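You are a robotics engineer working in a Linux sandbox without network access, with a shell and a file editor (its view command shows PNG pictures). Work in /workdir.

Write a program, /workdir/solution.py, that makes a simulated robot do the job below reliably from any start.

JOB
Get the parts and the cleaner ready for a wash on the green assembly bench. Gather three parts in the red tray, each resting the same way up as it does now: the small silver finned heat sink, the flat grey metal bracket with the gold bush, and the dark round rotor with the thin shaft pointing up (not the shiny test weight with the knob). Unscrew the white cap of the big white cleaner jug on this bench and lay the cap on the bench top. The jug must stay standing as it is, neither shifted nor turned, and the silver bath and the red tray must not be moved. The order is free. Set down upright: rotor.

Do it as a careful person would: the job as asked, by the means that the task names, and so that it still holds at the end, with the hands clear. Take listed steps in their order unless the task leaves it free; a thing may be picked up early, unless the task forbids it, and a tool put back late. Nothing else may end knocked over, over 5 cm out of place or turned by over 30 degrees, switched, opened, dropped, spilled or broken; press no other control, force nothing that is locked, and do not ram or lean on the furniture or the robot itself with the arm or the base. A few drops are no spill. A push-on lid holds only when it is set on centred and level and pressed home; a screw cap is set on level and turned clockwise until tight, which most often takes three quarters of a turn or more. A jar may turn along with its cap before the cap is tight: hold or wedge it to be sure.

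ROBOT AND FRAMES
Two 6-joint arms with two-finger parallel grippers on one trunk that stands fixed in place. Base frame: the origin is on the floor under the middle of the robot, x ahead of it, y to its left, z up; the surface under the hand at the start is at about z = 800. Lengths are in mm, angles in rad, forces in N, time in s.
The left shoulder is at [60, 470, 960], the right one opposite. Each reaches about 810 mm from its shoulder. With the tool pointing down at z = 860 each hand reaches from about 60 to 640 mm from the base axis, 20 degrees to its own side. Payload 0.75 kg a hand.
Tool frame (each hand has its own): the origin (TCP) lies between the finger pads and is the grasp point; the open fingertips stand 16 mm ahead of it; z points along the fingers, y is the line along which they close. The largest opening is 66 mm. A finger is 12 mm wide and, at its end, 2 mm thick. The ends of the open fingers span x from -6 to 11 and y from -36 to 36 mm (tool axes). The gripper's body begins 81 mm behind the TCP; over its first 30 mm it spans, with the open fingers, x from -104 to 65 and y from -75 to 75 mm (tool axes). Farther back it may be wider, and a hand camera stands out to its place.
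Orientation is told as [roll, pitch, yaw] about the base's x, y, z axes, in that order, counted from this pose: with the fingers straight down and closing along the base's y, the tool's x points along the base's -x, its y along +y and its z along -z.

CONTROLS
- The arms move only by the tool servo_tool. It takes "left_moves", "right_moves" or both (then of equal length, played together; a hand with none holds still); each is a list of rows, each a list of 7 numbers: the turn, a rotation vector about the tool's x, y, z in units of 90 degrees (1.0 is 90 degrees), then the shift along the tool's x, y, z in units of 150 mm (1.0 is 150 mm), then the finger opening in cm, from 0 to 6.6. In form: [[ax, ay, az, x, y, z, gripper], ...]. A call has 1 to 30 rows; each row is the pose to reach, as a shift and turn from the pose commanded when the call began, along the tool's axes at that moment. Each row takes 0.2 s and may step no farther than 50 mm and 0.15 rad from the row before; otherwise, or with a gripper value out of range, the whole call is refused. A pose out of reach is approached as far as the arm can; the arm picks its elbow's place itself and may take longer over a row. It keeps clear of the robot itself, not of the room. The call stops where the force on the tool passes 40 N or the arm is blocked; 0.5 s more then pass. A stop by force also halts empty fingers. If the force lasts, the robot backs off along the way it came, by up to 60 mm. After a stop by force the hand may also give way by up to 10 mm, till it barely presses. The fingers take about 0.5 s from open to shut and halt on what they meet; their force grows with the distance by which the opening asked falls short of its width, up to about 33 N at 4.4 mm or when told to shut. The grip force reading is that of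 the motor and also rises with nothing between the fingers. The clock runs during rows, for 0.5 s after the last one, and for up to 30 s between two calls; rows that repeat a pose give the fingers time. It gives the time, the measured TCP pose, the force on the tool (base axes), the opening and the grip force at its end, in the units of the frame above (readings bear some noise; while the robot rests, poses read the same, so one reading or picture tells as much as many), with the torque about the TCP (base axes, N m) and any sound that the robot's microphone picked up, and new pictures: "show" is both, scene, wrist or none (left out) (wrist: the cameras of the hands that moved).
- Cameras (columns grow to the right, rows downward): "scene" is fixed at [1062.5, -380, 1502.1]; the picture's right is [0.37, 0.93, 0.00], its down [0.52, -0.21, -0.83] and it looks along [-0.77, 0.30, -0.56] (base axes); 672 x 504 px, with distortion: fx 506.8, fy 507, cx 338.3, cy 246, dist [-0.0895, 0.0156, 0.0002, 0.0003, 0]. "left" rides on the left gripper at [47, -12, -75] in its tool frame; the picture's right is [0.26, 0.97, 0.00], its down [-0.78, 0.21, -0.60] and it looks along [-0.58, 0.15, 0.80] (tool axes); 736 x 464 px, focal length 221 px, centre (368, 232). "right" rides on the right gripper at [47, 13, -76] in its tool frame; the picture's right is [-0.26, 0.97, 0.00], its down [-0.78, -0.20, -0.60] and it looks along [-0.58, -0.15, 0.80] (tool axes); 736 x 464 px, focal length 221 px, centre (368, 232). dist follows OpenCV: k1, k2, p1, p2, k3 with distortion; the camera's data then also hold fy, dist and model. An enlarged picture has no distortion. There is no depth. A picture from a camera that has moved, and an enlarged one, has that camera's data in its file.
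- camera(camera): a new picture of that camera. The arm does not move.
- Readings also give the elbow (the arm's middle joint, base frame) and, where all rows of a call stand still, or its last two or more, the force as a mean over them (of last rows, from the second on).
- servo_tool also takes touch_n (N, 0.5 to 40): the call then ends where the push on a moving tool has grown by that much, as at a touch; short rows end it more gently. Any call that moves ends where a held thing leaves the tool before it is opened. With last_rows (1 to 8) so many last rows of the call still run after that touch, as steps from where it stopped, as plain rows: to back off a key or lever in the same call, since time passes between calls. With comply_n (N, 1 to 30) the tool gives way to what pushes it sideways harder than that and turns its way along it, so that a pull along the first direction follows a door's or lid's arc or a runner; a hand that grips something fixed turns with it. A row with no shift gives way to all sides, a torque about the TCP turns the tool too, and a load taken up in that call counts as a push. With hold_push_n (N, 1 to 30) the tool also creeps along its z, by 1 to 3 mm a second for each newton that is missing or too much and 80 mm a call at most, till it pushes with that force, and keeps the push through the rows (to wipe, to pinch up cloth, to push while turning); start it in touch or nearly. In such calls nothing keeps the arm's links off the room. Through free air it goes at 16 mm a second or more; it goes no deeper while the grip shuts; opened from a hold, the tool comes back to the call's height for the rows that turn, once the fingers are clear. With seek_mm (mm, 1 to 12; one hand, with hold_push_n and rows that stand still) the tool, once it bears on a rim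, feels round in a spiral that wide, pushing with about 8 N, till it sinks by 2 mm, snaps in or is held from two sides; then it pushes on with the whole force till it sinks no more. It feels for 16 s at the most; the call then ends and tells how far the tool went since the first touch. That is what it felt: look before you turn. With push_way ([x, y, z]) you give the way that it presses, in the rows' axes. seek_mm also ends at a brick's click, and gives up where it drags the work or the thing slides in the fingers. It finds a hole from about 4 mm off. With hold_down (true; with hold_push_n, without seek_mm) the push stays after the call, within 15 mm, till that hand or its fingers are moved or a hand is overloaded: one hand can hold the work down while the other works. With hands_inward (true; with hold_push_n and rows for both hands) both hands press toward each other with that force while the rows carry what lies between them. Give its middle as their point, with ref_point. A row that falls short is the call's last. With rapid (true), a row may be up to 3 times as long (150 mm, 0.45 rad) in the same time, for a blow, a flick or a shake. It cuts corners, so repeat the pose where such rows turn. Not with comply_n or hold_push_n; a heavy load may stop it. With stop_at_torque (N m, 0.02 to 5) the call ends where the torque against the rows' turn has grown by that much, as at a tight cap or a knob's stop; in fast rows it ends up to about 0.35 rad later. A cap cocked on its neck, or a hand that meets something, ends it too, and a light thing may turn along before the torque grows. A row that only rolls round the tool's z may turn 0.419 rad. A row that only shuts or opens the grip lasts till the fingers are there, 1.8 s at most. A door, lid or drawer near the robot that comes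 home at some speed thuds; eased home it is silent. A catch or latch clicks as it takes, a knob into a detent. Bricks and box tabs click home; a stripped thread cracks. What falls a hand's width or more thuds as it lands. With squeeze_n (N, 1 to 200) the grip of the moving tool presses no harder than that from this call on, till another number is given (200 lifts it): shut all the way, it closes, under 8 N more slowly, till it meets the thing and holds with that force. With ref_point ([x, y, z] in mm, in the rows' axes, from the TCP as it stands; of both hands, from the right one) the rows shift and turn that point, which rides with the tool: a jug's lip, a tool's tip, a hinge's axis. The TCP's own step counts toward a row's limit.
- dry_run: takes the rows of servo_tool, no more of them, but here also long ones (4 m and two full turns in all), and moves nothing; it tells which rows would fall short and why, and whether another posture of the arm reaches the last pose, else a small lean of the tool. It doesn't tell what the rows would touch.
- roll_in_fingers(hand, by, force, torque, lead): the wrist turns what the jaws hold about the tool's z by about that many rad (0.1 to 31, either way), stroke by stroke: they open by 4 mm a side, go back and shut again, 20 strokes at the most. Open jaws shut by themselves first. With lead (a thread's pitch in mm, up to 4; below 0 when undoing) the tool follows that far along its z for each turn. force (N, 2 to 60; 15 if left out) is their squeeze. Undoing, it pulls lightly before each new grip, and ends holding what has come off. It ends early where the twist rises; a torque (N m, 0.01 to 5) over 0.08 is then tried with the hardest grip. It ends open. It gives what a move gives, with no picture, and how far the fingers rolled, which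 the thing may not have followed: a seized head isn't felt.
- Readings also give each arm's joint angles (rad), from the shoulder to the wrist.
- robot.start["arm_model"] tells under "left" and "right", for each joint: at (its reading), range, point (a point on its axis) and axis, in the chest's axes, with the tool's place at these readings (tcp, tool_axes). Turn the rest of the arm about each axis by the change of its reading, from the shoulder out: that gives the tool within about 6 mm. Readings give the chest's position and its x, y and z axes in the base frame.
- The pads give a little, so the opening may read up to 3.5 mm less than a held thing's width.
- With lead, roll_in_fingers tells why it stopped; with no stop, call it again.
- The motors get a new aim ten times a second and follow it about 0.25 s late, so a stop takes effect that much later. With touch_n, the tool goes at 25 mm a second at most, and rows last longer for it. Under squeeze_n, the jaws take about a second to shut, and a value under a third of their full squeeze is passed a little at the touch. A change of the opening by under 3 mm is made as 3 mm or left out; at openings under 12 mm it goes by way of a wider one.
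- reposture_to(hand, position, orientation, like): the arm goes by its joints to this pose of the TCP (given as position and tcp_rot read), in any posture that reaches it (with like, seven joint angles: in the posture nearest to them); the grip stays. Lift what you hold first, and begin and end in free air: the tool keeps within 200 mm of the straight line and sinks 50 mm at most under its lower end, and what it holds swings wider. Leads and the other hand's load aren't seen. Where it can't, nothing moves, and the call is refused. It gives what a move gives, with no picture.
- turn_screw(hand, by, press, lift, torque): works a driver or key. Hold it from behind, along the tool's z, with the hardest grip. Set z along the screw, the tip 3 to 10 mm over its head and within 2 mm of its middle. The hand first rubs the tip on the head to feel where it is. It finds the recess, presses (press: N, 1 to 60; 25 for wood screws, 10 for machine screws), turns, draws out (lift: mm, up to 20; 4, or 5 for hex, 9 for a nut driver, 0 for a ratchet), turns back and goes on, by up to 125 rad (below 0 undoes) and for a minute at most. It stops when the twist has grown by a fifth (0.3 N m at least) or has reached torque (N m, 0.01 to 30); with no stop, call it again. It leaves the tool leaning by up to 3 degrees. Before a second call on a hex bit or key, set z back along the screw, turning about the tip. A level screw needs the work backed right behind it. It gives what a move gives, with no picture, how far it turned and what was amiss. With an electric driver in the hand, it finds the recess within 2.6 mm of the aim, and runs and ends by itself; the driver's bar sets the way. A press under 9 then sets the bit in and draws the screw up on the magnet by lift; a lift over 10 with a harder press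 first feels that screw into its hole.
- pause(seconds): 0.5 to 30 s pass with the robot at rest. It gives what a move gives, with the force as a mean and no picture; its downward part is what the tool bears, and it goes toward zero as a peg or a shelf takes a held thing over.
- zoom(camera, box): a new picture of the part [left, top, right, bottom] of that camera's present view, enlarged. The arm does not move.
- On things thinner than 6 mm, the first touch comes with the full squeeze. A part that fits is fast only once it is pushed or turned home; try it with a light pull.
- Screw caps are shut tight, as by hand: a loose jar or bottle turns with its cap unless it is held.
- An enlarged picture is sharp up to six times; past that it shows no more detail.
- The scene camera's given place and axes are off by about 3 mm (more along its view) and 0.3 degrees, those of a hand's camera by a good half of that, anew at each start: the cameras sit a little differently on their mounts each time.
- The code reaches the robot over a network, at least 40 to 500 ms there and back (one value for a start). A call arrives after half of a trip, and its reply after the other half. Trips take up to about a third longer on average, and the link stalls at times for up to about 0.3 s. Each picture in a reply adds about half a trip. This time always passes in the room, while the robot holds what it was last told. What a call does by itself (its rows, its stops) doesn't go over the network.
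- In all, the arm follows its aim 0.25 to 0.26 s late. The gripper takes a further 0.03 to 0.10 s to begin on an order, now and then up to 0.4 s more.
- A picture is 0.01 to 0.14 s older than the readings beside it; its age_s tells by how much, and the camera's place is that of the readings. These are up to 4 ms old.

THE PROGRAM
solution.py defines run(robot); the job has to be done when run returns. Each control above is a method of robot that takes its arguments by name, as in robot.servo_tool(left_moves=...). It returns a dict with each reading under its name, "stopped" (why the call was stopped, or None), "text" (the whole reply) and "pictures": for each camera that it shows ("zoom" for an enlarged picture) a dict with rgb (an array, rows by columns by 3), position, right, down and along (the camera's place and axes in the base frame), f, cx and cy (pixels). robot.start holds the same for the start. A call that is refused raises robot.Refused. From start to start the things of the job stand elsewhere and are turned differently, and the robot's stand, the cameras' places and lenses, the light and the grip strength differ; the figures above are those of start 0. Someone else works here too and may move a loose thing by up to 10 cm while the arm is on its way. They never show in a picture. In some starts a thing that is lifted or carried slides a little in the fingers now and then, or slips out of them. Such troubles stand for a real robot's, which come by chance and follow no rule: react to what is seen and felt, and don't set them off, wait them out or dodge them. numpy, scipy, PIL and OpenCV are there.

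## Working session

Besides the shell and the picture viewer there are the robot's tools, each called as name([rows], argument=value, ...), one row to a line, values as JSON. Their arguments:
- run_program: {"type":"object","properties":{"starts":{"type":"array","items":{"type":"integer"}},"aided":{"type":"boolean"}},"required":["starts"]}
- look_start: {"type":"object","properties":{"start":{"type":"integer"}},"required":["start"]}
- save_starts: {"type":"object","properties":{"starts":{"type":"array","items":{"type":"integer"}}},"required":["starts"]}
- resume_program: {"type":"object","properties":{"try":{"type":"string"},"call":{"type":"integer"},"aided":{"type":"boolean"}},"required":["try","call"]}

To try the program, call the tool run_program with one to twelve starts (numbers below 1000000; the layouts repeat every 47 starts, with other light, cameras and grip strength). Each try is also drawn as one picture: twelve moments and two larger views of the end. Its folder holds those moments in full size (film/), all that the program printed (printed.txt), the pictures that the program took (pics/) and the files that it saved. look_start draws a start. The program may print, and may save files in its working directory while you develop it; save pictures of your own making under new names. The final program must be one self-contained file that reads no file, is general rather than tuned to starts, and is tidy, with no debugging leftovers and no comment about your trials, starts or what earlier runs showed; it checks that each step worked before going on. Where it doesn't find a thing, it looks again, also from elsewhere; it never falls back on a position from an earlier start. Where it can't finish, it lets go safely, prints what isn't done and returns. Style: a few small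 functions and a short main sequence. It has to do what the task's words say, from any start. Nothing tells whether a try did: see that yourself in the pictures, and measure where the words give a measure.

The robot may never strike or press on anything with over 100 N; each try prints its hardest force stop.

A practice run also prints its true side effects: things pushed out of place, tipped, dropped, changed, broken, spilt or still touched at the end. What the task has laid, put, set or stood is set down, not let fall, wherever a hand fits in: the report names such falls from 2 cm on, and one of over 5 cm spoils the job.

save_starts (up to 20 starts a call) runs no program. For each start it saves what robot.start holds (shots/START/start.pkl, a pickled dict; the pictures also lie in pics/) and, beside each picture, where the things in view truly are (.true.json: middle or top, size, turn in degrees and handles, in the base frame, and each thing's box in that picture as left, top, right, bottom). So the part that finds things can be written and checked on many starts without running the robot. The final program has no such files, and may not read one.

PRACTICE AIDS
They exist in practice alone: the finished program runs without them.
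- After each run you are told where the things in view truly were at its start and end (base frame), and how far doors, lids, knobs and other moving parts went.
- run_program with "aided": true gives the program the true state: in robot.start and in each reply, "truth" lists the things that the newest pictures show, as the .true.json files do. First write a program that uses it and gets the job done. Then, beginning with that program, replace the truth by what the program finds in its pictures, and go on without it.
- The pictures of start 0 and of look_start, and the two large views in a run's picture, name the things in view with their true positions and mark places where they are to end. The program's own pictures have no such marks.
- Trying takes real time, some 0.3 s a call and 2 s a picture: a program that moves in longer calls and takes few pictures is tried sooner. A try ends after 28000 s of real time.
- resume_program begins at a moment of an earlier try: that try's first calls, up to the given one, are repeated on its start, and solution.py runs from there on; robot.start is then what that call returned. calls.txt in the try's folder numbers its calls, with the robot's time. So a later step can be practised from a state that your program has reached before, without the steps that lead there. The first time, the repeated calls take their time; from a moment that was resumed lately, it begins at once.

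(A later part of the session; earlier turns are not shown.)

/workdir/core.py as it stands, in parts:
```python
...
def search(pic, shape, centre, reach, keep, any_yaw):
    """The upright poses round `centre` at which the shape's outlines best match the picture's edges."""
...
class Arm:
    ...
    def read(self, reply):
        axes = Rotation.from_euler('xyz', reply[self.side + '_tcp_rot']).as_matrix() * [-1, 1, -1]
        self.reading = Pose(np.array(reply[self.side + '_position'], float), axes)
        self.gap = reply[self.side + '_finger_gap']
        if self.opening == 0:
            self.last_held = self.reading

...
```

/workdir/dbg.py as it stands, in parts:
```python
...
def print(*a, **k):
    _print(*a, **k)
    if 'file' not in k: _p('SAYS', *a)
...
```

```bash
cd /workdir; sed -n 420,760p core.py
```

```text
        if self.opening == 0:
            self.last_held = self.reading

    def bearing(self, place):
        return np.arctan2(place[..., 1] - self.shoulder[1], place[..., 0] - self.shoulder[0])

    def skew_at(self, place):
        around = turn(UP * self.bearing(place))
        return around @ self.skew @ around.T

    @property
    def pose(self):
        return Pose(self.reading.place, self.skew_at(self.reading.place) @ self.reading.axes)

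    def play(self, aims):
        """Command these poses one after the other; tells why the arm stopped, if it did."""
        for first in range(0, len(aims), 30):
            rows = [[*spin_between(self.aim.axes, aim.axes) @ self.aim.axes / (np.pi / 2),
                     *(aim.place - self.aim.place) @ self.aim.axes / 150, self.opening / 10]
                    for aim in aims[first:first + 30]]
            reply = self.robot.servo_tool(**{self.side + '_moves': np.array(rows).tolist()})
            self.read(reply)
            stopped = reply['stopped'] or ('out of reach' in reply['text'] and 'out of reach')
            if stopped or 'the measured one' in reply['text']:
                self.aim = self.reading
                return stopped
            self.aim = aims[first + len(rows) - 1]

    def follow(self, path):
        """Go along these poses, slowly where the arm is stretched; tells why the arm stopped, if it did."""
        last = joints_for(self.shoulder, self.reading)
        lead, aims, ways = wrapped(joints_for(self.shoulder, self.aim) - last), [self.aim], np.full(6, -1)
        for pose in path + path[-1:]:
            joints = joints_for(self.shoulder, pose)
            moving = np.abs(wrapped(joints - last)) > .001
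            ways[moving] = wrapped(joints - last)[moving] > 0
            lead[moving], last[moving] = self.leads[ways, range(6)][moving], joints[moving]
            aims += steps(aims[-1], pose_for(self.shoulder, joints + lead), 48 if joints[2] > STRETCHED else 10, .145)
        stopped = self.play(aims[1:])
        if not stopped:
            lead = wrapped(joints_for(self.shoulder, self.aim) - joints_for(self.shoulder, self.reading))
            self.leads = (self.leads + .7 * (ways == [[0], [1]]) * (lead - self.leads)).clip(LEADS - .03, LEADS + .03)
        return stopped

    def move(self, target, stride=40):
        """One straight move, at most `stride` mm a row. A stretched arm that its own friction stops goes on."""
        target = Pose(target.place, self.skew_at(target.place).T @ target.axes)
        path = steps(self.reading, within_reach(self.shoulder, target), stride)
        for _ in range(7):
            stopped = self.follow(path)
            if not stopped:
                return
            if 'force' not in stopped or joints_for(self.shoulder, self.reading)[2] > STRETCHED + .1:
                break
            nearest = np.argmin([pose.distance(self.reading) for pose in path])
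            path = steps(self.reading, path[nearest], 8) + path[nearest + 1:]
        raise Trouble(stopped)

    def reach(self, target, within=8, stride=40):
        """Move until the tool is measured at the target; returns the distance that is left."""
        for _ in range(4):
            self.move(target, stride)
            miss = np.linalg.norm(target.place - self.pose.place)
            if miss < within:
                break
        return miss

    def cross(self, target, stride=40):
        """Move to a far target, turning the hand the way round that the wrist allows and keeping it level."""
        start, end = (joints_for(self.shoulder, pose) for pose in (self.pose, target))
        if np.abs(end - start)[[0, 3, 5]].sum() > 2.6:
            half = pose_for(self.shoulder, (start + end) / 2).axes
            level = righting(half @ (self.pose.axes[2] + target.axes[2]))
            self.move(Pose((self.pose.place + target.place) / 2, level @ half), stride)
        self.move(target, stride)

    def travel(self, target, within=8):
        """Go up, across and down to the target."""
        if self.pose.distance(target) > 60:
            if self.pose.place[2] < CLEAR - 10:
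                self.move(self.pose.raised(CLEAR - self.pose.place[2]))
            self.cross(target.raised(max(CLEAR - target.place[2], 0)))
        self.reach(target, within)

    def park(self):
        if self.pose.distance(self.home) > 40:
            self.travel(self.home, 40)

    def grip(self, opening):
        self.opening = opening
        self.play([self.aim])

    def roll(self, angle):
        """Turn about the fingers' axis, anticlockwise seen from above."""
        stopped = self.play(steps(self.aim, self.aim.then(standing([0, 0, 0], -angle)), 1, .3))
        if stopped:
            raise Trouble(stopped)

    def holds(self, name):
        return self.opening == 0 and GRIPS[name].width - 8 < self.gap < GRIPS[name].ready - 2

    def shut_on(self, name):
        self.grip(0)
        if not self.holds(name):
            raise Trouble(f'the fingers missed the {name}')

    def lookout(self, centre, height):
        """The pose from which the hand looks down on `centre` from that height."""
        bearing, far = self.bearing(centre), np.linalg.norm((centre - self.shoulder)[:2])
        radius = np.clip(far - .5 * (height - centre[2]), 300, 520)
        place = [*self.shoulder[:2] + radius * np.array([np.cos(bearing), np.sin(bearing)]), height]
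        return Pose(np.array(place), tool_axes(bearing, max(np.arctan2(far - radius, height - centre[2]), .15)))

    def look(self, centre, reach, height):
        """An enlarged picture from the hand's camera, with the fingers marked as hiding the view."""
        pic = enlarge(self.robot, self.side, carried(self.camera, self.home, self.pose), centre, reach, height)
        pic = carried(pic, self.reading, self.pose)
        hidden = np.zeros(pic['rgb'].shape[:2], np.uint8)
        finger = np.vstack([FINGER + [0, -1, 1], FINGER + [1, 4, 1], [[-70, 0, -50], [-70, 100, -50], [17, 100, -50]]])
        for side in (1, -1):
            corners = project(pic, self.pose.of((finger + [0, self.gap / 2, 0]) * [1, side, 1]))
            cv2.fillConvexPoly(hidden, cv2.convexHull(corners.astype(np.int32)), 1)
        return {**pic, 'hidden': hidden > 0}

    def inspect(self, name, guess, reach=40):
        """Where a thing near `guess` stands as seen from the hand. A slight tilt is put down to the hand's own skew."""
        shape, hand = SHAPES[name], self.pose
        turned = shape.turned(guess.axes)
        low, high = turned.box
        pic = self.look(guess.place + UP * low, turned.radius + reach / 2, high[2] - low[2])
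        found = []
        for skew in SKEWS:
            view = carried(pic, hand, Pose(hand.place, skew @ hand.axes))
            for score, pose in matches(view, shape, guess, reach, .07, 2, False):
                found.append((score, Pose(hand.place + skew.T @ (pose.place - hand.place), skew.T @ pose.axes)))
            if name != 'tray' and best_of(found)[0] > shape.sure + .1:      # a tray's plain outline also fits askew
                break
        score, pose = best_of(found)
        if score < shape.sure - .17 or pose.axes[:, 2] @ guess.axes[:, 2] < np.cos(.5 if name in PARTS else .2):
            raise Trouble(f'the hand does not see the {name} where it was expected')
        if name in PARTS and pose.tilt > LEVEL:
            return pose
        fix = righting(pose.axes[:, 2])
        twist = wrapped(Pose(pose.place, fix @ pose.axes).yaw - guess.yaw)
        if shape.radius > 100 and abs(twist) < .12:
            fix, twist = turn(-UP * twist) @ fix, 0
        around = turn(UP * self.bearing(hand.place))
        self.skew = around.T @ fix @ around @ self.skew
        return standing(hand.place + fix @ (pose.place - hand.place), guess.yaw + twist)


# ---------------------------------------------------------------- planning

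def grip_pose(name, angle, lean, short):
    """The tool's pose in the frame of the thing that it holds."""
    axes = tool_axes(angle, lean)
    pads = UP * (GRIPS[name].tips + 8 * abs(np.cos(lean)) + 5.5 * abs(np.sin(lean)))
    return Pose(pads - axes @ [2.5, 0, 8 + short], axes)


def release(name, grip):
    """The tool's pose as it sets the thing down; one held from the side is left tilted, to settle upright."""
    lean = np.arctan2(-grip.axes[2, 0], -grip.axes[2, 2])
    return SHAPES[name].resting(np.zeros(3), turn(grip.axes[:, 1] * (lean - np.clip(lean, -.55, .85)))).then(grip)


def in_tray(things, points, margin=0):
    return (np.abs(things['tray'].inverse.of(points)[..., :2]) < SHAPES['tray'].box[1][:2] + margin).all()


def obstacles(things, but, place):
    """Boxes (pose, low corner, high corner) that a hand at work near `place` has to keep out of."""
    boxes = []
    for name, pose in things.items():
        low, high = SHAPES[name].box
        if name == 'tray' and in_tray(things, place):
            walls = np.array([[1, 0, 0], [-1, 0, 0], [0, 1, 0], [0, -1, 0]]) * (high - low - FLOOR)
            boxes += [(pose, low + wall, high + wall) for wall in walls]
        elif name != but:
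            margin = 30 * (name == 'bath')
            boxes.append((pose, low - margin, high + margin))
    return boxes


def crowding(points, pose, low, high):
    """A cost for each set of points that rises steeply as it nears a box. An upright box goes on into the bench."""
    points = pose.inverse.of(points)
    gap = np.maximum(low - UP * 100 * (pose.tilt < TIPPED) - points, points - high).max(-1)
    return np.exp((12 - gap.min(-1)) / 4)


def strain(arm, tool):
    """A cost for tool poses that leave the arm stretched, twisted or near its wrist's dead point."""
    total = 0
    for pose in (tool, tool.raised(CARRY)):
        *_, roll, bend, spin = joints_for(arm.shoulder, pose).T
        length = np.linalg.norm(pose.place - HAND * pose.axes[..., 2] - arm.shoulder, axis=-1)
        excess = np.array([(length - 575) / 10, (.38 - bend) / .1, (abs(roll) - 1.15) / .15, (abs(spin) - 2.3) / .15])
        total = total + (excess.clip(0) ** 2).sum(0) + .15 * spin ** 2
    return total


def hand_points(name, grip, spots, holding):
    """Points on the hand, and on the thing if it is held, for each of the thing's poses."""
    half = np.vstack([FINGER + [0, GRIPS[name].width / 2 + (6 if holding else 12), 0], BODY])
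    points = grip.of(np.vstack([half, half * [1, -1, 1]]))
    if holding:
        points = np.vstack([points, list(product(*np.linspace(*SHAPES[name].box, 4).T[:2], [0]))])
    return points @ spots.axes.swapaxes(-1, -2) + spots.place[..., None, :]


def effort(arm, name, grip, spots, things, holding):
    """The cost of taking or setting down a thing at each of these poses with this grip."""
    points = hand_points(name, grip, spots, holding)
    return (strain(arm, Pose(spots.place + spots.axes @ grip.place, spots.axes @ grip.axes))
            + sum(crowding(points, *box) for box in obstacles(things, name, spots.place))
            + 3 * (BENCH + 2 - points[..., 2].min(-1)).clip(0))


def spots_at(places):
    """All the ways to stand a thing at these places."""
    axes = turn(np.outer(np.arange(24) * np.pi / 12, UP))
    return Pose(np.repeat(places, len(axes), 0), np.tile(axes, (len(places), 1, 1)))


def best_spot(arm, name, grip, places, things):
    """The easiest way to stand the thing at one of these places."""
    spots = spots_at(places)
    far = np.linalg.norm(spots.place - arm.pose.place, axis=1)
    k = np.argmin(effort(arm, name, grip, spots, things, True) + far / 500)
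    return Pose(spots.place[k], spots.axes[k])


def clutter(pic):
    """For each pixel, a cost for what lies there other than bare bench."""
    planes = channels(pic, 1)
    return np.float32(~(planes['red'] < -.15) * (1.5 + 6 * (planes['pale'] > np.nanmedian(planes['pale']) + .5)))


def offers(arm, name, pic, places, things):
    """A varied choice of good ways to bring a part to one of these places: (cost, grip, spot) for each."""
    part, busy, spots = things[name], clutter(pic), spots_at(places)
    lane = list(product((-14, 0, 14), [*range(-68, -35, 4), *range(36, 69, 4)], [8]))

    def taking(angle, extra, lean, short):
        grip = grip_pose(name, angle, lean, short)
        under_fingers = np.nan_to_num(sample(busy, project(pic, part.then(grip).of(lane))[None])).mean()
        left_tilted = np.linalg.norm(spin_between(grip.axes, release(name, grip).axes))
        return (effort(arm, name, grip, part, things, False) + under_fingers
                + extra + 3 * abs(lean) + short / 4 + 15 * left_tilted), grip

    leans = np.arange(-2.8, 2.9, .2) if part.tilt > TIPPED else np.arange(0, .8, .11)
    ways = product(leans, GRIPS[name].short if part.tilt > LEVEL else [0])
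    takes = [min((taking(*angle, *way) for angle in GRIPS[name].angles), key=FIRST) for way in ways]
    takes = sorted(takes, key=FIRST)[:8]
    costs = [cost + effort(arm, name, release(name, grip), spots, things, True) for cost, grip in takes]
    chosen = np.argsort(costs - DICE.gumbel(0, 1.5, np.shape(costs)), axis=None)[:280]
    return [(costs[i][k], takes[i][1], Pose(spots.place[k], spots.axes[k]))
            for i, k in zip(*np.unravel_index(chosen, np.shape(costs)))]


def plans(choices):
    """For each order of the parts, the offers that get least in each other's way: their cost and the first step."""
    clash = {}
    for early, late in permutations(choices, 2):
        points = np.array([hand_points(late, grip, spot, True) for _, grip, spot in choices[late]])
        clash[early, late] = np.array([crowding(points, spot, *SHAPES[early].box) for *_, spot in choices[early]])
    for order in permutations(choices):
        picks = np.ix_(*(range(len(choices[name])) for name in order))
        total = sum(np.float32([cost for cost, *_ in choices[name]])[pick] for name, pick in zip(order, picks))
        for (early, i), (late, k) in combinations(zip(order, picks), 2):
            total += clash[early, late][i, k]
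        first = np.unravel_index(total.argmin(), total.shape)[0]
        yield total.min(), order[0], *choices[order[0]][first][1:]


def carry_height(name, start, end, things):
    """How high a thing has to be lifted to pass over the tray's wall and the parts near its way."""
    tops = [BENCH + 24]
    for other in set(PARTS).intersection(things) - {name}:
        corners = things[other].of(SHAPES[other].corners)
        apart = np.linalg.norm((corners[:, None] - np.linspace(start.place, end.place, 40))[..., :2], axis=-1)
        tops += list(corners[apart.min(1) < SHAPES[name].radius + 20, 2] - 4)
    return max(tops) + 30 - BENCH


# ---------------------------------------------------------------- the job

class Job:
    def __init__(self, robot):
        self.robot = robot
        self.left, self.right = Arm(robot, 'left'), Arm(robot, 'right')
        self.things = {}                # where each thing was last seen
        self.pictures = {}              # the picture that it was found in
        self.doubts = []                # places where a closer look did not show the thing
        self.done = set()
        self.tries = Counter()          # how often the hand has gone for each part
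        self.strokes = 0                # how many the cap has had
        self.cap_off = False
        self.scene_shift = np.zeros(3)  # from the scene camera's figures to the right hand's

    @property
    def missing(self):
        return [name for name in PARTS if name not in self.done]

    # ------------------------------------------------------------ looking

    def scene(self, centre, reach, height):
        pic = enlarge(self.robot, 'scene', self.robot.start['pictures']['scene'], centre, reach, height)
        return {**pic, 'position': pic['position'] + self.scene_shift}

    def scene_views(self, arm):
        """Views of the bench within the arm's reach: whole, then piece by piece."""
        yield self.scene, arm.cells.mean(0), 390, UPRIGHT
        for cell in arm.cells:
            yield self.scene, cell, 220, UPRIGHT

    def hand_views(self, arm):
        """The same from the hand, and then from the scene camera with the arm standing elsewhere."""
        for cell in arm.cells:
            arm.travel(arm.lookout(cell, 1190))
            yield arm.look, cell, 220, UPRIGHT
        yield from self.scene_views(arm)

    def fallen_views(self, arm, name):
        """For a part that the hand has been at: close views of its last places and of whatever else has changed."""
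        if not self.tries[name]:
            return
        for pose, reach in (arm.last_held, 100), (self.things[name], 50):
            yield self.scene, np.append(pose.place[:2], BENCH), reach, FALLEN[name]
        before, now = self.robot.start['pictures']['scene'], self.robot.camera(camera='scene')['pictures']['scene']
        change = np.max([np.abs(plane - channels(before, 1)[key]) for key, plane in channels(now, 1).items()], 0)
        grid = grid_round(arm.cells.mean(0), 390)
        fresh = sample(change * (clutter(now) > 0), project(now, grid + UP * 15 - self.scene_shift)) > .4
        count, blobs = cv2.connectedComponents(cv2.morphologyEx(np.uint8(fresh), cv2.MORPH_OPEN, np.ones((2, 2))))
        for k in range(1, count):
            yield self.scene, grid[blobs == k].mean(0), 50, FALLEN[name]

    def sightings(self, name, look, centre, reach, tilts):
        """The likely matches in a view, each scored in an enlarged picture of its own."""
        shape = SHAPES[name]
```

```bash
cd /workdir; sed -n 760,1100p core.py
```

```text
        shape = SHAPES[name]
        wide = look(centre, reach + shape.radius / 2, shape.box[1][2])
        likely, slack = [], .005 if tilts is UPRIGHT else .07
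        for axes in Rotation.from_euler('xy', tilts).as_matrix():
            likely += [(*match, axes) for match in matches(wide, shape, shape.resting(centre, axes), reach, slack, 6)]
        likely = [match for match in ranked(likely) if not self.taken_up(name, match[1])]
        for score, pose, axes in likely[:1 + len(tilts)]:
            if score > shape.sure - .25:
                place = np.append(pose.place[:2], BENCH)
                pic = look(place, shape.radius + 60, shape.box[1][2])
                score, pose = best_of(matches(pic, shape, shape.resting(place, axes), 20, slack))
                yield score - .15 * self.doubted(name, pose), pose, pic

    def taken_up(self, name, pose):
        """Whether a part that the hand has been at would, in this pose, lie where another is known to stand."""
        middle = standing(pose.of(np.mean(SHAPES[name].box, 0)))
        known = [other for other in PARTS if other in self.things and (other in self.done or not self.tries[other])]
        return self.tries[name] and any(middle.distance(self.things[other]) < 35 for other in known)

    def doubted(self, name, pose):
        return sum(other == name and pose.distance(seen) < 25 and abs(pose.tilt - seen.tilt) < .2
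                   for other, seen in self.doubts)

    def sees(self, name, views):
        """Go through the views till the thing is seen for sure; failing that, a fair match will do."""
        shape, found = SHAPES[name], []
        for view in views:
            found = ranked([*found, *self.sightings(name, *view)])
            if found and found[0][0] > shape.sure:
                break
        if not found or found[0][0] < shape.sure - .17:
            return False
        _, pose, self.pictures[name] = found[0]
        self.things[name] = pose if pose.tilt > LEVEL else standing([*pose.place[:2], BENCH], pose.yaw)
        return True

    def find(self, arm, *names):
        """Those of the things that the scene camera shows; if it shows none, the hand looks for them."""
        arm.park()
        found = [name for name in names if self.sees(name, chain(self.scene_views(arm), self.fallen_views(arm, name)))]
        found = found or [name for name in names if self.sees(name, self.hand_views(arm))]
        if not found:
            raise Trouble(f'not found: {", ".join(names)}')
        return found

    def measure(self, arm, name, guess):
        try:
            self.things[name] = arm.inspect(name, guess)
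        except Trouble:
            self.doubts.append((name, guess))
            raise
        return self.things[name]

    def survey(self):
        """Measure the tray from the hand, and see which parts stand in it."""
        self.find(self.right, 'tray')
        arm, guess = self.right, self.things['tray']
        arm.travel(arm.lookout(guess.place, 1060))
        self.scene_shift = self.scene_shift + (self.measure(arm, 'tray', guess).place - guess.place) * [1, 1, 0]
        for name in self.done.intersection(PARTS):
            self.done.remove(name)
            with suppress(Trouble):
                self.confirm(name, arm.inspect(name, self.things[name]))

    def confirm(self, name, pose):
        """Count the part as done if it stands on the tray's floor."""
        on_floor = pose.tilt < LEVEL and pose.place[2] < self.things['tray'].place[2] + 18
        if on_floor and in_tray(self.things, pose.of(SHAPES[name].corners), 5):
            self.done.add(name)
        return name in self.done

    def tray_has_moved(self):
        """See if someone has moved the tray; what stands in it goes along."""
        old, shape = self.things['tray'], SHAPES['tray']
        score, new = best_of(matches(self.scene(old.place, 280, 22), shape, old, 130))
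        twist = wrapped(new.yaw - old.yaw, np.pi)
        if score < shape.sure or (new.distance(old) < 12 and abs(twist) < .1):
            return False
        new = standing([*new.place[:2], old.place[2]], old.yaw + twist)
        for name in self.done.intersection(PARTS) | {'tray'}:
            self.things[name] = new.then(old.inverse).then(self.things[name])
        return True

    def tray_places(self):
        return self.things['tray'].of(list(product(range(-80, 81, 10), range(-40, 41, 10), [FLOOR])))

    def bare_places(self, look, centre):
        """Places near `centre` with nothing but green bench round them."""
        pic = look(centre, 200, 0)
        grid = grid_round(centre, 180)
        green = sample(clutter(pic), project(pic, grid)) == 0
        room = 10 * cv2.distanceTransform(np.pad(green, 1).astype(np.uint8), cv2.DIST_L2, 5)[1:-1, 1:-1]
        if room.max() < 45:
            raise Trouble('there is no free place on the bench')
        return grid[room >= min(room.max() - 10, 70)]

    # ------------------------------------------------------------ handling

    def check_room(self, arm, name, grip):
        if effort(arm, name, grip, self.things[name], self.things, False) > 60:
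            self.doubts.append((name, self.things[name]))
            raise Trouble(f'the hand has no room at the {name}')

    def hover(self, arm, names, places):
        """Choose the part to take next and measure it from above; returns it with its grip and its spot."""
        for _ in range(3):
            choices = {name: offers(arm, name, self.pictures[name], places, self.things) for name in names}
            _, name, grip, spot = min(plans(choices), key=lambda plan: plan[0] + 4 * self.tries[plan[1]])
            guess = self.things[name]
            self.check_room(arm, name, grip.backed(70, 20))
            arm.travel(guess.then(grip).backed(70, 20))
            self.tries[name] += 1
            part = self.measure(arm, name, guess)
            turned = np.linalg.norm(spin_between(guess.axes, part.axes))
            if part.distance(guess) < (30 if part.tilt < LEVEL else 5) and turned < .25:
                break
            self.tries[name] -= 1
        return name, grip, spot

    def take(self, arm, name, grip):
        """Look once more from close by, put the fingers round the thing and shut them."""
        self.check_room(arm, name, grip.backed(30))
        arm.reach(self.things[name].then(grip).backed(30), 3, 25)
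        target = self.measure(arm, name, self.things[name]).then(grip)
        self.check_room(arm, name, grip)
        arm.reach(target.raised(5), 2.5, 10)
        if arm.pose.distance(target) > 6 or arm.pose.place[2] > target.place[2] + 10:
            raise Trouble(f'the fingers do not get round the {name}')
        arm.grip(GRIPS[name].ready)
        arm.move(target)
        arm.shut_on(name)

    def carry(self, arm, name, spot, grip):
        """Lift the part from where it was taken and bring it over the spot."""
        height = carry_height(name, arm.pose, spot, self.things)
        taken = self.things[name].then(grip)
        arm.reach(arm.pose.raised(taken.place[2] + height - arm.pose.place[2]), 6, 15)
        arm.cross(spot.then(release(name, grip)).raised(height - FLOOR), 25)

    def lower(self, arm, name, spot, grip):
        """Lower the thing onto the spot; tells whether it got down there without meeting something."""
        target = spot.then(release(name, grip))
        arm.reach(target.raised(30), 3, 25)
        arm.move(target, 8)
        return arm.pose.place[2] < target.place[2] + 16

    def let_go(self, arm, name, spot, grip):
        """Open the fingers, draw back and see where the thing stands."""
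        target = spot.then(release(name, grip))
        arm.grip(min(arm.gap + 14, OPEN))
        arm.move(target.raised(55), 20)
        arm.grip(OPEN)
        arm.move(target.backed(70, 20))
        return self.measure(arm, name, spot)

    def stand_up(self, arm, name):
        """Take a part that lies on its side and stand it on the bench again."""
        places = self.bare_places(self.scene, arm.cells.mean(0) - [0, 60, 0])
        _, grip, spot = self.hover(arm, [name], places[::3])
        self.take(arm, name, grip)
        self.carry(arm, name, spot, grip)
        self.lower(arm, name, spot, grip)
        self.let_go(arm, name, spot, grip)

    def put_in_tray(self, arm, name, spot, grip):
        """Set the held part down in the tray, at another spot if the tray has moved or something is in the way."""
        for _ in range(4):
            self.carry(arm, name, spot, grip)
            if not self.tray_has_moved() and self.lower(arm, name, spot, grip):
                return self.let_go(arm, name, spot, grip)
            others = [place for place in self.tray_places() if np.linalg.norm(place - spot.place) > 30]
            spot = best_spot(arm, name, grip, others, self.things)
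        raise Trouble(f'the {name} finds no place in the tray')

    def gather(self):
        """Bring the next part into the tray."""
        arm = self.right
        names = self.find(arm, *self.missing)
        self.tray_has_moved()
        upright = [name for name in names if self.things[name].tilt < TIPPED]
        for name in names:
            if name not in upright and (self.tries[name] < 4 or not upright):
                return self.stand_up(arm, name)
        name, grip, spot = self.hover(arm, upright, self.tray_places())
        if self.confirm(name, self.things[name]):
            return
        self.take(arm, name, grip)
        if not self.confirm(name, self.put_in_tray(arm, name, spot, grip)):
            raise Trouble(f'the {name} is not in the tray')

    def unscrew(self, arm):
        """Turn the gripped cap stroke by stroke, till it follows a light pull."""
        while self.strokes < 2 * STROKES:
            arm.shut_on('cap')
            arm.roll(STROKE)
            self.strokes += 1
            if self.strokes >= STROKES:
                start = arm.pose
                with suppress(Trouble):
                    arm.move(start.raised(10), 4)
                if arm.holds('cap') and arm.pose.place[2] > start.place[2] + 5:
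                    return
                arm.move(start, 5)
            arm.grip(58)
            arm.roll(-STROKE)
        raise Trouble('the cap does not come off')

    def uncap(self):
        """Take the cap off the jug and lay it on the bench."""
        arm, grip = self.left, Pose(UP * 19, tool_axes(0, 0))
        if self.cap_off:
            self.find(arm, 'cap')
            arm.travel(arm.lookout(self.things['cap'].place, 1160))
            cap = self.measure(arm, 'cap', self.things['cap'])
        else:
            self.find(arm, 'bath')
            guess = self.things['bath']
            arm.travel(guess.raised(CAP_BASE).then(grip).backed(65))
            jug = arm.inspect('bath', guess)
            places = self.bare_places(arm.look, guess.place + [50, 280, 0])
            cap = standing(jug.place + UP * CAP_BASE, jug.yaw - STROKE / 2)
            arm.reach(cap.then(grip).backed(30), 3, 25)
            arm.reach(cap.then(grip).backed(8), 2, 12)
            if arm.reach(arm.inspect('cap', cap).then(grip), 1.2, 12) > 4:
                raise Trouble('the fingers do not get round the cap')
            self.unscrew(arm)
            arm.move(arm.pose.raised(40), 15)
            self.cap_off = True
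            spot = best_spot(arm, 'cap', grip, places, self.things)
            arm.cross(spot.then(grip).raised(arm.pose.place[2] - spot.then(grip).place[2]))
            self.lower(arm, 'cap', spot, grip)
            cap = self.let_go(arm, 'cap', spot, grip)
        if abs(cap.place[2] - BENCH) > 20:
            raise Trouble('the cap does not lie on the bench')
        self.done.add('cap')
        arm.park()

    def withdraw(self, arm):
        """Put down what the hand still carries, let go and draw the hand back."""
        with suppress(Trouble, self.robot.Refused):
            if arm.opening == 0 and arm.gap > 20 and (arm is self.right or self.cap_off):
                arm.move(arm.pose.raised(BENCH + 19 - arm.pose.place[2]), 10)
        with suppress(Trouble, self.robot.Refused):
            arm.grip(min(arm.gap + 14, OPEN))
            arm.move(arm.pose.raised(55), 20)
            arm.grip(OPEN)
            arm.park()

    def attempt(self, step):
        """Try a step and tell whether it worked."""
        try:
            step()
            return True
        except (Trouble, self.robot.Refused) as trouble:
            print(f'The step "{step.__name__}" did not work out: {trouble}')
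            self.withdraw(self.left if step == self.uncap else self.right)
            return False


def run(robot):
    job = Job(robot)
    for _ in range(5):
        if 'cap' not in job.done:
            job.attempt(job.uncap)
    for _ in range(10):
        if job.attempt(job.survey):
            if not job.missing:
                break
            while job.missing and job.attempt(job.gather):
                pass
    job.attempt(job.right.park)
    for name in (*PARTS, 'cap'):
        if name not in job.done:
            print(f'Not done: the {name} is not known to be in its place.')
```

```bash
cd /workdir; sed -n '/^\[42 /,/^\[58 /p' runs/041_start43/log.txt | cut -c1-600; cat dbg.py; sed -n 42,58p runs/041_start43/calls.txt | cut -c1-400
```

```text
[42 65s]      move l [ 505.7  287.6 1131. ] err [ 0.  -0.7 -5.4] [-0.5 -0.6 -0.2] F [17. -6.  7.] g 43.5 q [0.4 0.5 0.7 0.  1.9 1.1] 
[43 66s]      move l [ 505.7  287.6 1121. ] err [ 0.7 -0.2  2.9] [-0.2 -0.5 -0.1] F [-16.   7. -10.] g 43.5 q [0.4 0.5 0.7 0.  1.9 1.1] 
[44 68s]    grip 58 -> 58.5 [ 506.5  287.3 1122.8] F [ 6. -2.  4.]
[45 70s]    roll -1.5 58.5 [ 506.4  287.2 1122.4] F [12. -4. 12.] Tz -0.02
[46 71s]    grip 0 -> 43.8 [ 505.6  285.4 1121.6] F [-5.  2. -0.]
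[47 71s] MOVED cleaner jug [550.0, 285.0, 997.0] -1.0 [558.0, 287.0, 997.0] 2.0
[47 74s]    roll 1.5 35.7 [ 500.1  274.5 1121.1] F [-30.   6. -10.] Tz -0.03
[48 75s]    TEXT left joints allow a turn about the tool's z of: [4.189, -1.92] / stops so far: 1, the hardest at 40 N / stopped in row 3 (left hand): the force on the tool passed its limit at 40 N (the readings are from after the stop); the commanded pose is now the measured one
[49 76s]    TEXT left joints allow a turn about the tool's z of: [4.189, -1.92] / stops so far: 1, the hardest at 40 N / stopped in row 3 (left hand): the held thing left the tool; the commanded pose is now the measured one
[49 76s]      move l [ 500.1  274.5 1131.1] err [-7.1 -1.9  3.5] [-1.3 -1.2 -0.9] F [-13.   5.  -9.] g 0.0 q [0.4 0.4 0.7 0.1 1.9 1.1] stopped in row 3 (left hand): the held thing left the tool; the commanded pose is now the measured one
[50 78s]      move l [ 500.1  274.5 1121.1] err [-4.9 -4.  10.7] [-1.6 -1.  -0.2] F [-27.   7.  -8.] g 0.0 q [0.4 0.5 0.7 0.1 1.9 1.2] 
[51 80s]    grip 58 -> 57.6 [ 495.   269.1 1131.7] F [16. -8. 13.]
[52 82s]    roll -1.5 58.5 [ 505.   285.9 1123.4] F [7. 3. 9.] Tz 0.09
[53 82s] MOVED cleaner jug [559.0, 289.0, 997.0] 1.0 [556.0, 286.0, 997.0] 3.0
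[53 83s]    grip 0 -> 42.9 [ 507.1  287.7 1122.5] F [-11.  11.  -4.]
[54 85s]    roll 1.5 43.8 [ 507.   281.6 1122. ] F [30. -9. 25.] Tz -0.05
[55 88s]    TEXT left joints allow a turn about the tool's z of: [4.189, -1.92] / stops so far: 2, the hardest at 40 N / stopped in row 5 (left hand): the force on the tool passed its limit at 40 N (the readings are from after the stop); the commanded pose is now the measured one
[56 89s]    TEXT left joints allow a turn about the tool's z of: [4.189, -1.92] / stops so far: 3, the hardest at 40 N / stopped in row 5 (left hand): the force on the tool passed its limit at 40 N (the readings are from after the stop); the commanded pose is now the measured one
[57 91s]      move l [ 507.   281.6 1132. ] err [-0.3 -0.3 -9.6] [ 0.1 -0.3 -0. ] F [  8.  -5. -12.] g 43.8 q [0.4 0.5 0.7 0.  1.9 1.1] 
[58 93s]      move l [ 507.   281.6 1122. ] err [0.  0.  0.3] [-0.4 -0.2  0.1] F [-14.   3.  -8.] g 43.8 q [0.4 0.5 0.7 0.  1.9 1.1] 


# ======== development only ========
import pickle as _pk, time as _time, traceback as _tb
np.set_printoptions(suppress=True, precision=1, linewidth=200)
_TN = {'heat sink':'heat sink','bracket':'bracket','rotor':'magnet rotor','tray':'tray','bath':'cleaner jug cap','jug':'cleaner jug cap','cap':'cleaner jug cap'}
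_T, _S = {}, {'t': 0, 'n': 0, 'calls': 0}
_log = open('log.txt', 'w')
def _p(*a): print(f"[{_S['calls']} {_S['t']:.0f}s]", *a, file=_log, flush=True)
def _tr(name):
    t = _T.get(_TN[name]); return f"true {t['centre']} {t.get('yaw')} tilt {t.get('tilt')}" if t else ''
def _ps(p): return f"{p.place} {np.degrees(p.yaw):.0f}" + (f' TILT {np.degrees(p.tilt):.0f}' if p.tilt > .01 else '')
class _Spy:
    def __init__(s, r): s._r = r; s.start = r.start; s.Refused = r.Refused; s._t(r.start)
    def _t(s, rep):
        for t in rep.get('truth') or []:
            if t['name'] == 'tray' and t['centre'][1] > 400: continue
            o = _T.get(t['name'])
            if o and t['name'] in ('tray', 'cleaner jug', 'ultrasonic bath') and (np.linalg.norm(np.subtract(o['centre'], t['centre'])) > 1.5 or abs(wrapped(o['yaw'] - t['yaw'], 360)) > 1.5): _p('MOVED', t['name'], o['centre'], o['yaw'], t['centre'], t['yaw'])
            _T[t['name']] = t
        _S['t'] = rep.get('time_s', _S['t']); _S['rep'] = rep
    def __getattr__(s, k):
        def f(*a, **kw):
            rep = getattr(s._r, k)(*a, **kw); _S['calls'] += 1; s._t(rep)
            if rep.get('stopped') or 'short' in rep['text'] or 'measured one' in rep['text'] or 'sound' in rep['text'].lower():
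                _p('   TEXT', ' / '.join(l for l in rep['text'].split('\n') if not l.startswith(('left_', 'right_', 'chest', 'time_s')))[:400])
            return rep
        return f
def _wrap(owner, name, after):
    old = getattr(owner, name) if isinstance(owner, type) else globals()[name]
    def new(*a, **k):
        try: r = old(*a, **k)
        except Trouble as e: after(e, *a, **k); raise
        after(r, *a, **k); return r
    setattr(owner, name, new) if isinstance(owner, type) else globals().__setitem__(name, new)
def _mv(r, a, target, *x, **k):
    rep = _S['rep']; s = a.side
    _p('     move', s[0], target.place, 'err', a.pose.place - target.place, np.degrees(spin_between(target.axes, a.pose.axes)), 'F', np.array(rep[s+'_force']).round(), 'g', a.gap, 'q', np.array(rep[s+'_joint angles'])[[0,1,3,4,5,6]], r or '')
_wrap(Arm, 'move', _mv)
_wrap(Arm, 'grip', lambda r, a, o: _p('   grip', round(o), '->', a.gap, a.pose.place, 'F', np.array(_S['rep'][a.side+'_force']).round()))
_wrap(Arm, 'roll', lambda r, a, o: _p('   roll', o, a.gap, a.pose.place, 'F', np.array(_S['rep'][a.side+'_force']).round(), 'Tz', _S['rep'][a.side+'_wrist_torque'][2]))
def _keep(r, *a, **k): _S['pic'] = r
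_wrap(Arm, 'look', _keep)
_sc = []
_wrap(None, 'matches', lambda r, *a, **k: _sc.append(round(float(best_of(r)[0]), 2)))
def _ins(r, a, name, guess, *x, **k):
    _S['n'] += 1
    _pk.dump(dict(name=name, pic=_S['pic'], guess=tuple(guess), tcp=a.reading.place, side=a.side, truth=dict(_T), seen=None if isinstance(r, Exception) else tuple(r)), open(f"ins{_S['n']:02d}.pkl", 'wb'))
    _p(f"INSPECT {_S['n']}", name, list(_sc), r if isinstance(r, Exception) else _ps(r), 'guess', _ps(guess), _tr(name), 'skew', np.degrees(Rotation.from_matrix(a.skew).as_rotvec())); _sc.clear()
_wrap(Arm, 'inspect', _ins)
def _fd(r, j, name, *x, **k): _p('FIND', name, list(_sc)[:12], r and _ps(j.things[name]), _tr(name)); _sc.clear()
_wrap(Job, 'sees', _fd)
def _clr(j, name, grip, spot, h): return round(min(12-4*np.log(crowding(hand_points(name, grip, spot, h), *b)) for b in obstacles(j.things, name, spot.place)))
def _hv(r, j, arm, names, places):
    if not isinstance(r, Exception): _p('PLAN', r[0], 'angle', round(np.degrees(r[1].yaw)), 'lean', round(float(np.arctan2(-r[1].axes[2,0], -r[1].axes[2,2])), 2), 'effort', round(float(effort(arm, r[0], r[1], j.things[r[0]], j.things, False))), round(float(effort(arm, r[0], release(r[0], r[1]), r[2], j.things, True))), 'spot', _ps(r[2]), 'clear', _clr(j, r[0], r[1], j.things[r[0]], False), _clr(j, r[0], release(r[0], r[1]), r[2], True))
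_wrap(Job, 'hover', _hv)
_wrap(Job, 'tray_has_moved', lambda r, j: (_p('TRAY', list(_sc), r), _sc.clear()))
_wrap(None, 'carry_height', lambda r, *a: _p('CARRY', round(r)))
_print = print
def print(*a, **k):
    _print(*a, **k)
    if 'file' not in k: _p('SAYS', *a)
_run = run
def run(robot):
    try: _run(_Spy(robot))
    except Exception: _p(_tb.format_exc()); print(_tb.format_exc()[-600:])
    _p('END')
42 64.8 s servo_tool
43 66.4 s servo_tool
44 68.0 s servo_tool
45 69.8 s servo_tool
46 71.4 s servo_tool
47 73.7 s servo_tool
48 74.9 s servo_tool
49 76.4 s servo_tool
50 78.1 s servo_tool
51 79.7 s servo_tool
52 81.6 s servo_tool
53 83.3 s servo_tool
54 85.3 s servo_tool
55 87.8 s servo_tool
56 89.4 s servo_tool
57 91.3 s servo_tool
58 92.9 s servo_tool
```

```bash
cd /workdir; for s in 90 137 184 231; do echo == $s; grep -E "move l|MOVED|TEXT" runs/041_start$s/log.txt | sed -n '8,22p' | cut -c1-190; done
```

```text
== 90
[14 18s]      move l [ 503.2  285.8 1119.2] err [ 0.8 -0.7 -1.3] [-1.7 -4.2 -0.2] F [ -7.   3. -13.] g 66.0 q [ 0.4  0.5  0.7  0.   1.9 -0.3] 
[41 58s]      move l [ 501.   282.3 1137.2] err [ 1.7  0.7 -1.4] [-0.9 -2.1  0.8] F [ 30. -13.  18.] g 43.9 q [0.4 0.5 0.6 0.  1.9 1.2] 
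[42 60s]      move l [ 502.7  283.  1175.8] err [-0.1 -0.3 -1. ] [-3.6 -8.5 -0.7] F [22. -9. 15.] g 43.9 q [0.4 0.4 0.7 0.  1.8 1.1] 
[43 66s]      move l [ 503.7  515.6 1174.8] err [-0.2  0.7  1.4] [ 0.7 -8.8 -0.2] F [-17.  -3. -13.] g 43.9 q [-0.1  0.4  0.7  0.   2.  -0.1] 
[44 70s]      move l [503.7 515.6 849. ] err [ 1.6 -1.1  6. ] [-0.5 -0.8  0. ] F [2. 1. 5.] g 43.9 q [-0.1  0.5  1.6  0.   1.1 -0.1] 
[45 71s]      move l [503.7 515.6 849. ] err [ 0.1 -0.3  0.9] [-0.1 -0.1  0.1] F [-2.  1.  4.] g 43.9 q [-0.1  0.5  1.6  0.   1.1 -0.1] 
[46 72s]      move l [503.7 515.6 819. ] err [ 1.  -0.2  3. ] [-0.  -0.1  0.2] F [1. 2. 8.] g 43.8 q [-0.1  0.5  1.6  0.   1.  -0.1] 
[48 75s]      move l [503.7 515.6 874. ] err [-4.  -1.  -4.6] [-0.2  0.3 -0.2] F [ -2.   1. -10.] g 57.8 q [-0.1  0.4  1.6  0.   1.1 -0.1] 
[50 77s]      move l [523.7 515.6 889. ] err [-1.4  0.3 -2.1] [-0.2  0.1 -0.2] F [-20.  -2.  -2.] g 65.8 q [-0.1  0.5  1.5  0.   1.2 -0.1] 
[52 78s]      move l [522.3 515.9 940. ] err [-0.2 -0.3  0. ] [-0.1  0.4  0. ] F [-2.  1. -9.] g 65.8 q [-0.1  0.4  1.4  0.   1.4 -0.1] 
[53 81s]      move l [ 300.   469.8 1157.9] err [-4.3 -0.3  4. ] [-0.  -1.4  0.4] F [  2.   1. -10.] g 65.8 q [-0.  -0.4  1.6  0.   1.9  0. ] 
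[54 82s]      move l [ 300.   469.8 1157.9] err [-0.6  0.5  0.5] [ 0.4 -0.4  0.3] F [-10.   0. -13.] g 65.8 q [-0.  -0.3  1.6  0.   1.9  0. ] 
== 137
[14 21s]      move l [ 503.8  284.4 1117.5] err [ 1.5 -0.3  1.8] [-2.4 -5.   0.2] F [ 2. -1. -6.] g 65.9 q [ 0.4  0.5  0.6  0.   1.9 -0.3] 
[15 23s]      move l [ 503.8  284.4 1117.5] err [ 0.9 -0.2  1.2] [-2.4 -4.8  0.2] F [ 29. -12.  17.] g 65.9 q [ 0.4  0.5  0.7  0.   1.9 -0.3] 
[42 67s]      move l [ 501.2  282.6 1132.5] err [1.9 0.7 2. ] [-0.8 -2.1  0.9] F [ -4.   1. -11.] g 43.6 q [0.4 0.5 0.6 0.  1.9 1.2] 
[43 70s]      move l [ 503.1  283.3 1174.5] err [-2.2  1.3  0.3] [-3.7 -8.1 -0.1] F [ -6.   1. -13.] g 43.6 q [0.4 0.4 0.7 0.  1.8 1.2] 
[44 76s]      move l [ 513.5  525.1 1174.8] err [-1.2  0.7  0.2] [  0.7 -11.4  -0.3] F [-25.  -5. -21.] g 43.6 q [-0.1  0.4  0.7  0.   1.9 -0.1] 
[45 80s]      move l [513.5 525.1 849. ] err [-1.3 -2.2 -0.1] [-0.  -0.4 -0.4] F [ 3. -0.  5.] g 43.6 q [-0.1  0.5  1.6  0.   1.1 -0.1] 
[46 82s]      move l [513.5 525.1 819. ] err [-0.6 -0.6  1.5] [ 0.  -0.2 -0.2] F [ 4. -1.  6.] g 43.6 q [-0.1  0.6  1.6  0.   1.  -0.1] 
[48 85s]      move l [513.5 525.1 874. ] err [-5.   1.6 -0.6] [-0.1  0.1  0.1] F [ -2.  -1. -10.] g 57.6 q [-0.1  0.5  1.6  0.   1.2 -0.1] 
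[50 87s]      move l [533.5 525.1 889. ] err [-2.   2.3 -0.6] [ 0.1 -0.   0.2] F [-20.  -2.  -2.] g 65.9 q [-0.1  0.5  1.4  0.   1.2 -0.1] 
[52 89s]      move l [531.5 527.4 940. ] err [ 0.3 -1.3 -0.1] [ 0.2 -0.3  0.1] F [-2. -0. -9.] g 65.9 q [-0.1  0.5  1.3  0.   1.4 -0.1] 
[53 92s]      move l [ 299.9  470.2 1157.8] err [-2.4  0.3  7.2] [-0.1 -1.3  0.1] F [  1.   2. -10.] g 65.9 q [-0.  -0.4  1.6  0.   1.9  0. ] 
[54 93s]      move l [ 299.9  470.2 1157.8] err [-0.2 -1.1  1.3] [ 0.3 -0.2  0.1] F [-0.  1.  5.] g 65.9 q [ 0.  -0.4  1.6  0.   1.9  0.1] 
== 184
[14 20s]      move l [ 501.4  285.  1118. ] err [-0.9 -0.3  2.3] [-1.8 -4.3  0.1] F [ 6. -3. 10.] g 65.9 q [ 0.4  0.5  0.7  0.   1.9 -0.3] 
[15 20s]      move l [ 501.4  285.  1118. ] err [-0.1  0.2 -6.6] [-1.  -2.6 -0.4] F [-20.   8. -12.] g 65.9 q [ 0.4  0.5  0.7  0.   2.  -0.3] 
[16 22s]      move l [ 501.4  285.  1118. ] err [ 0.4  0.5 -1.3] [-1.7 -3.6  0.1] F [ 7. -3. -2.] g 65.9 q [ 0.4  0.5  0.7  0.   1.9 -0.3] 
[17 23s]      move l [ 501.4  285.  1118. ] err [-0.6 -0.6 -0.9] [-1.6 -3.4 -0.1] F [-17.   7. -10.] g 65.9 q [ 0.4  0.5  0.6  0.   2.  -0.3] 
[44 64s]      move l [ 501.6  281.8 1124.1] err [ 1.2  0.4 -1.7] [-0.7 -1.9  0.5] F [ 8. -4. -1.] g 43.3 q [0.4 0.5 0.6 0.  1.9 1.2] 
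[45 66s]      move l [ 502.8  282.2 1162.4] err [-0.2  0.1  2.6] [-3.9 -8.8 -0.5] F [ 3. -3. -4.] g 43.3 q [0.4 0.4 0.7 0.  1.8 1.1] 
[46 72s]      move l [ 503.4  506.2 1165. ] err [-1.4  1.5 -0.9] [-0.3 -5.7  0.1] F [-13.  -3.  -8.] g 43.3 q [-0.1  0.4  0.7  0.   2.  -0.1] 
[47 75s]      move l [503.4 506.2 849. ] err [ 0.6 -0.2 -1.2] [ 0.1 -0.2 -0.1] F [5. 2. 6.] g 43.3 q [-0.1  0.5  1.6  0.   1.1 -0.1] 
[48 77s]      move l [503.4 506.2 819. ] err [ 0.4 -1.4 -0.2] [-0.3  0.2 -0.1] F [3. 1. 6.] g 43.3 q [-0.1  0.5  1.6  0.   1.  -0.1] 
[50 79s]      move l [503.4 506.2 874. ] err [ 0.9 -0.5  4.6] [-0.  -0.5 -0. ] F [-3. -1. -8.] g 57.3 q [-0.1  0.4  1.6  0.   1.1 -0.1] 
[52 81s]      move l [523.4 506.2 889. ] err [-0.5  1.3  1.5] [ 0.  -0.2 -0.2] F [-20.  -1.  -2.] g 65.9 q [-0.1  0.5  1.5  0.   1.2 -0.1] 
[54 83s]      move l [522.9 507.5 940. ] err [ 0.  -1.5  2. ] [ 0. -0. -0.] F [-2.  1. -9.] g 65.9 q [-0.1  0.4  1.4  0.   1.4 -0.1] 
[55 85s]      move l [ 300.   470.1 1157.8] err [-3.4  3.4  4.8] [-0.  -1.3  0.3] F [  1.   2. -10.] g 65.9 q [-0.  -0.4  1.6  0.   1.9 -0. ] 
[56 86s]      move l [ 300.   470.1 1157.8] err [-0.9 -0.2  1.9] [ 0.1 -0.4 -0.2] F [ -9.   1. -11.] g 65.9 q [-0.  -0.4  1.6  0.   1.9  0. ] 
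== 231
[40 80s]      move l [ 500.   282.1 1135.1] err [ 0.   0.1 -3.7] [-0.6 -1.4  0.2] F [ -6.   3. -12.] g 43.0 q [0.4 0.5 0.7 0.  1.9 1.2] 
[41 83s]      move l [ 500.   282.2 1171.4] err [ 1.  -1.1  1.9] [-3.8 -8.5 -0.4] F [ 25. -12.  17.] g 43.0 q [0.4 0.4 0.6 0.  1.8 1.2] 
[42 89s]      move l [ 503.2  512.3 1173.3] err [-0.1  0.2  0.4] [ 0.3 -8.4 -0.2] F [-22.  -3. -18.] g 43.0 q [-0.1  0.4  0.7  0.   2.  -0.1] 
[43 93s]      move l [503.2 512.3 849. ] err [-4.7 -1.5 -1.3] [ 0.2 -0.1 -0.2] F [2. 1. 6.] g 43.0 q [-0.1  0.5  1.6  0.   1.1 -0.1] 
[44 94s]      move l [503.2 512.3 849. ] err [-4.2 -3.  -4.6] [-0.3  0.4 -0.1] F [-17.  -3.   1.] g 43.0 q [-0.1  0.5  1.6  0.   1.1 -0.1] 
[45 96s]      move l [503.2 512.3 849. ] err [-1.3 -1.2 -1.4] [-0.2  0.3 -0.1] F [-10.  -2.   2.] g 43.0 q [-0.1  0.5  1.6  0.   1.1 -0.1] 
[46 98s]      move l [503.2 512.3 819. ] err [0.2 0.5 3. ] [-0.1  0.2 -0.1] F [ 3. -1. 10.] g 43.0 q [-0.1  0.5  1.6  0.   1.  -0.1] 
[48 102s]      move l [503.2 512.3 874. ] err [1.8 0.9 5.8] [ 0.1 -0.7 -0. ] F [-2.  0. -9.] g 57.0 q [-0.1  0.4  1.6  0.   1.1 -0.1] 
[50 104s]      move l [523.2 512.3 889. ] err [ 0.2  3.  -2.9] [ 0.2 -0.   0. ] F [-20.  -1.  -2.] g 66.0 q [-0.1  0.5  1.5  0.   1.2 -0.1] 
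[52 107s]      move l [523.4 515.3 940. ] err [1.1 0.2 1.2] [-0.   0.3 -0.1] F [-1.  1. -9.] g 66.0 q [-0.1  0.4  1.4  0.   1.4 -0.1] 
[53 110s]      move l [ 300.   470.  1157.7] err [-4.1  0.9  2.9] [-0.1 -1.4  0.2] F [  1.   1. -10.] g 66.0 q [-0.  -0.4  1.6  0.   1.9  0. ] 
[54 111s]      move l [ 300.   470.  1157.7] err [-0.7  0.5  0.7] [ 0.  -0.3  0.1] F [ -9.   1. -10.] g 66.0 q [-0.  -0.4  1.6  0.   1.9  0. ] 
```

```bash
cd /workdir; cat > t50.py <<'E'
import glob,re,numpy as np
for f in sorted(glob.glob('runs/0[23]*/log.txt')+glob.glob('runs/04*/log.txt')):
    L=open(f).read().split('\n'); n=0; out=[]
    for i,l in enumerate(L):
        if re.search(r'roll 1\.',l):
            n+=1
            for m in L[i+1:i+5]:
                if 'move l' in m:
                    e=re.search(r'err \[(.*?)\]',m).group(1).split(); F=re.search(r'F \[(.*?)\]',m).group(1).split()
                    out.append((n,round(10+float(e[2]),1),F[2])); break
                if 'grip' in m: break
    if n: print(f.split('/')[1],out)
E
python t50.py | awk '{print}' | tail -130 | column -c 200 | cut -c1-220; ls runs/039_start37; grep -i -E "cap|jug" runs/039_start37/printed.txt | head
```

```text
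calls.txt
film
film.png
pics
printed.txt
solution.py
The step "uncap" did not work out: the fingers do not get round the capbash: column: command not found
```

```bash
cd /workdir; python t50.py | tail -120 | sed 's/_start/:/; s/[(),'"'"']//g' | paste - - - | cut -c1-220
```

```text
021:1 [7 10.1 -11.]	021:16 [7 10.6 -14.]	021:3 [7 9.3 -15.]
021:5 [7 10.4 -13.]	021:7 [7 10.9 -15.]	021:9 [7 8.6 -18.]
022:18 [7 8.3 -17.]	022:2 [7 8.7 -15.]	022:29 [7 8.9 -12.]
022:31 [7 9.5 -11.]	022:5 [7 8.8 -13.]	022:9 [7 8.9 -16.]
024:0 [7 10.4 -12.]	024:10 [7 9.0 -14.]	024:11 [7 10.3 -13.]
024:12 [7 10.2 -14.]	024:13 [7 10.3 -11.]	024:14 [7 9.8 -12.]
024:15 [7 10.1 -13.]	024:4 [7 11.0 -12.]	024:6 [7 8.6 -10.]
024:8 [7 10.3 -14.]	025:1 [7 10.9 -9.]	025:13 [7 10.1 -13.]
025:16 [7 10.5 -14.]	025:17 [7 10.0 -12.]	025:19 [7 4.4 -14. 8 10.0 -14.]
025:20 [7 10.8 -13.]	025:21 [7 6.0 -16.]	025:22 [7 10.2 -16.]
025:3 [7 10.0 -14.]	025:7 [7 9.6 -15.]	029:23 [7 9.9 -12.]
029:24 [7 9.6 -10.]	029:25 [7 9.0 -12.]	029:26 [7 9.1 -11.]
029:27 [7 9.1 -15.]	029:28 [7 9.9 -13.]	029:3 [7 8.5 -14.]
029:30 [7 10.2 -12.]	029:32 [7 11.5 -11.]	029:33 [7 9.1 -16.]
034:13 [7 10.4 -12.]	034:16 [7 10.0 -8.]	034:20 [7 10.0 -14.]
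034:23 [7 9.2 -14.]	034:3 [7 9.1 -14.]	034:7 [7 9.5 -16.]
036:47 [7 9.6 -13.]	036:48 [7 11.1 -11.]	036:49 [7 9.8 -14.]
036:51 [7 10.1 -14.]	036:52 [7 9.6 -13.]	036:53 [7 10.2 -11.]
036:55 [7 10.8 -13.]	036:56 [7 10.0 -17.]	036:57 [7 8.7 -12.]
036:58 [7 9.5 -13.]	037:59 [7 10.3 -14.]	037:61 [7 9.0 -12.]
037:62 [7 11.5 -13.]	037:64 [7 9.6 -12.]	037:65 [7 9.7 -14.]
037:66 [7 9.8 -14.]	037:68 [7 9.6 -17.]	037:69 [7 9.0 -15.]
037:71 [7 11.9 -11.]	037:72 [7 11.7 -13.]	037:76 [7 12.0 -12.]
037:78 [7 10.0 -11.]	038:54 [7 9.5 -14.]	038:59 [7 9.5 -14.]
038:60 [7 8.4 -12.]	038:63 [7 10.4 -15.]	038:73 [7 8.5 -10.]
038:74 [7 9.6 -14.]	038:75 [7 10.0 -14.]	038:77 [7 10.3 -14.]
038:79 [7 9.5 -11.]	038:80 [7 9.8 -15.]	040:37 [7 9.4 -13.]
041:137 [7 12.0 -11.]	041:184 [7 8.3 -1.]	041:231 [7 6.3 -12.]
041:43 [7 4.6 7. 8 13.5 -9. 9 0.4 -12. 10 19.9 -7.]	041:90 [7 8.6 18.]	
```

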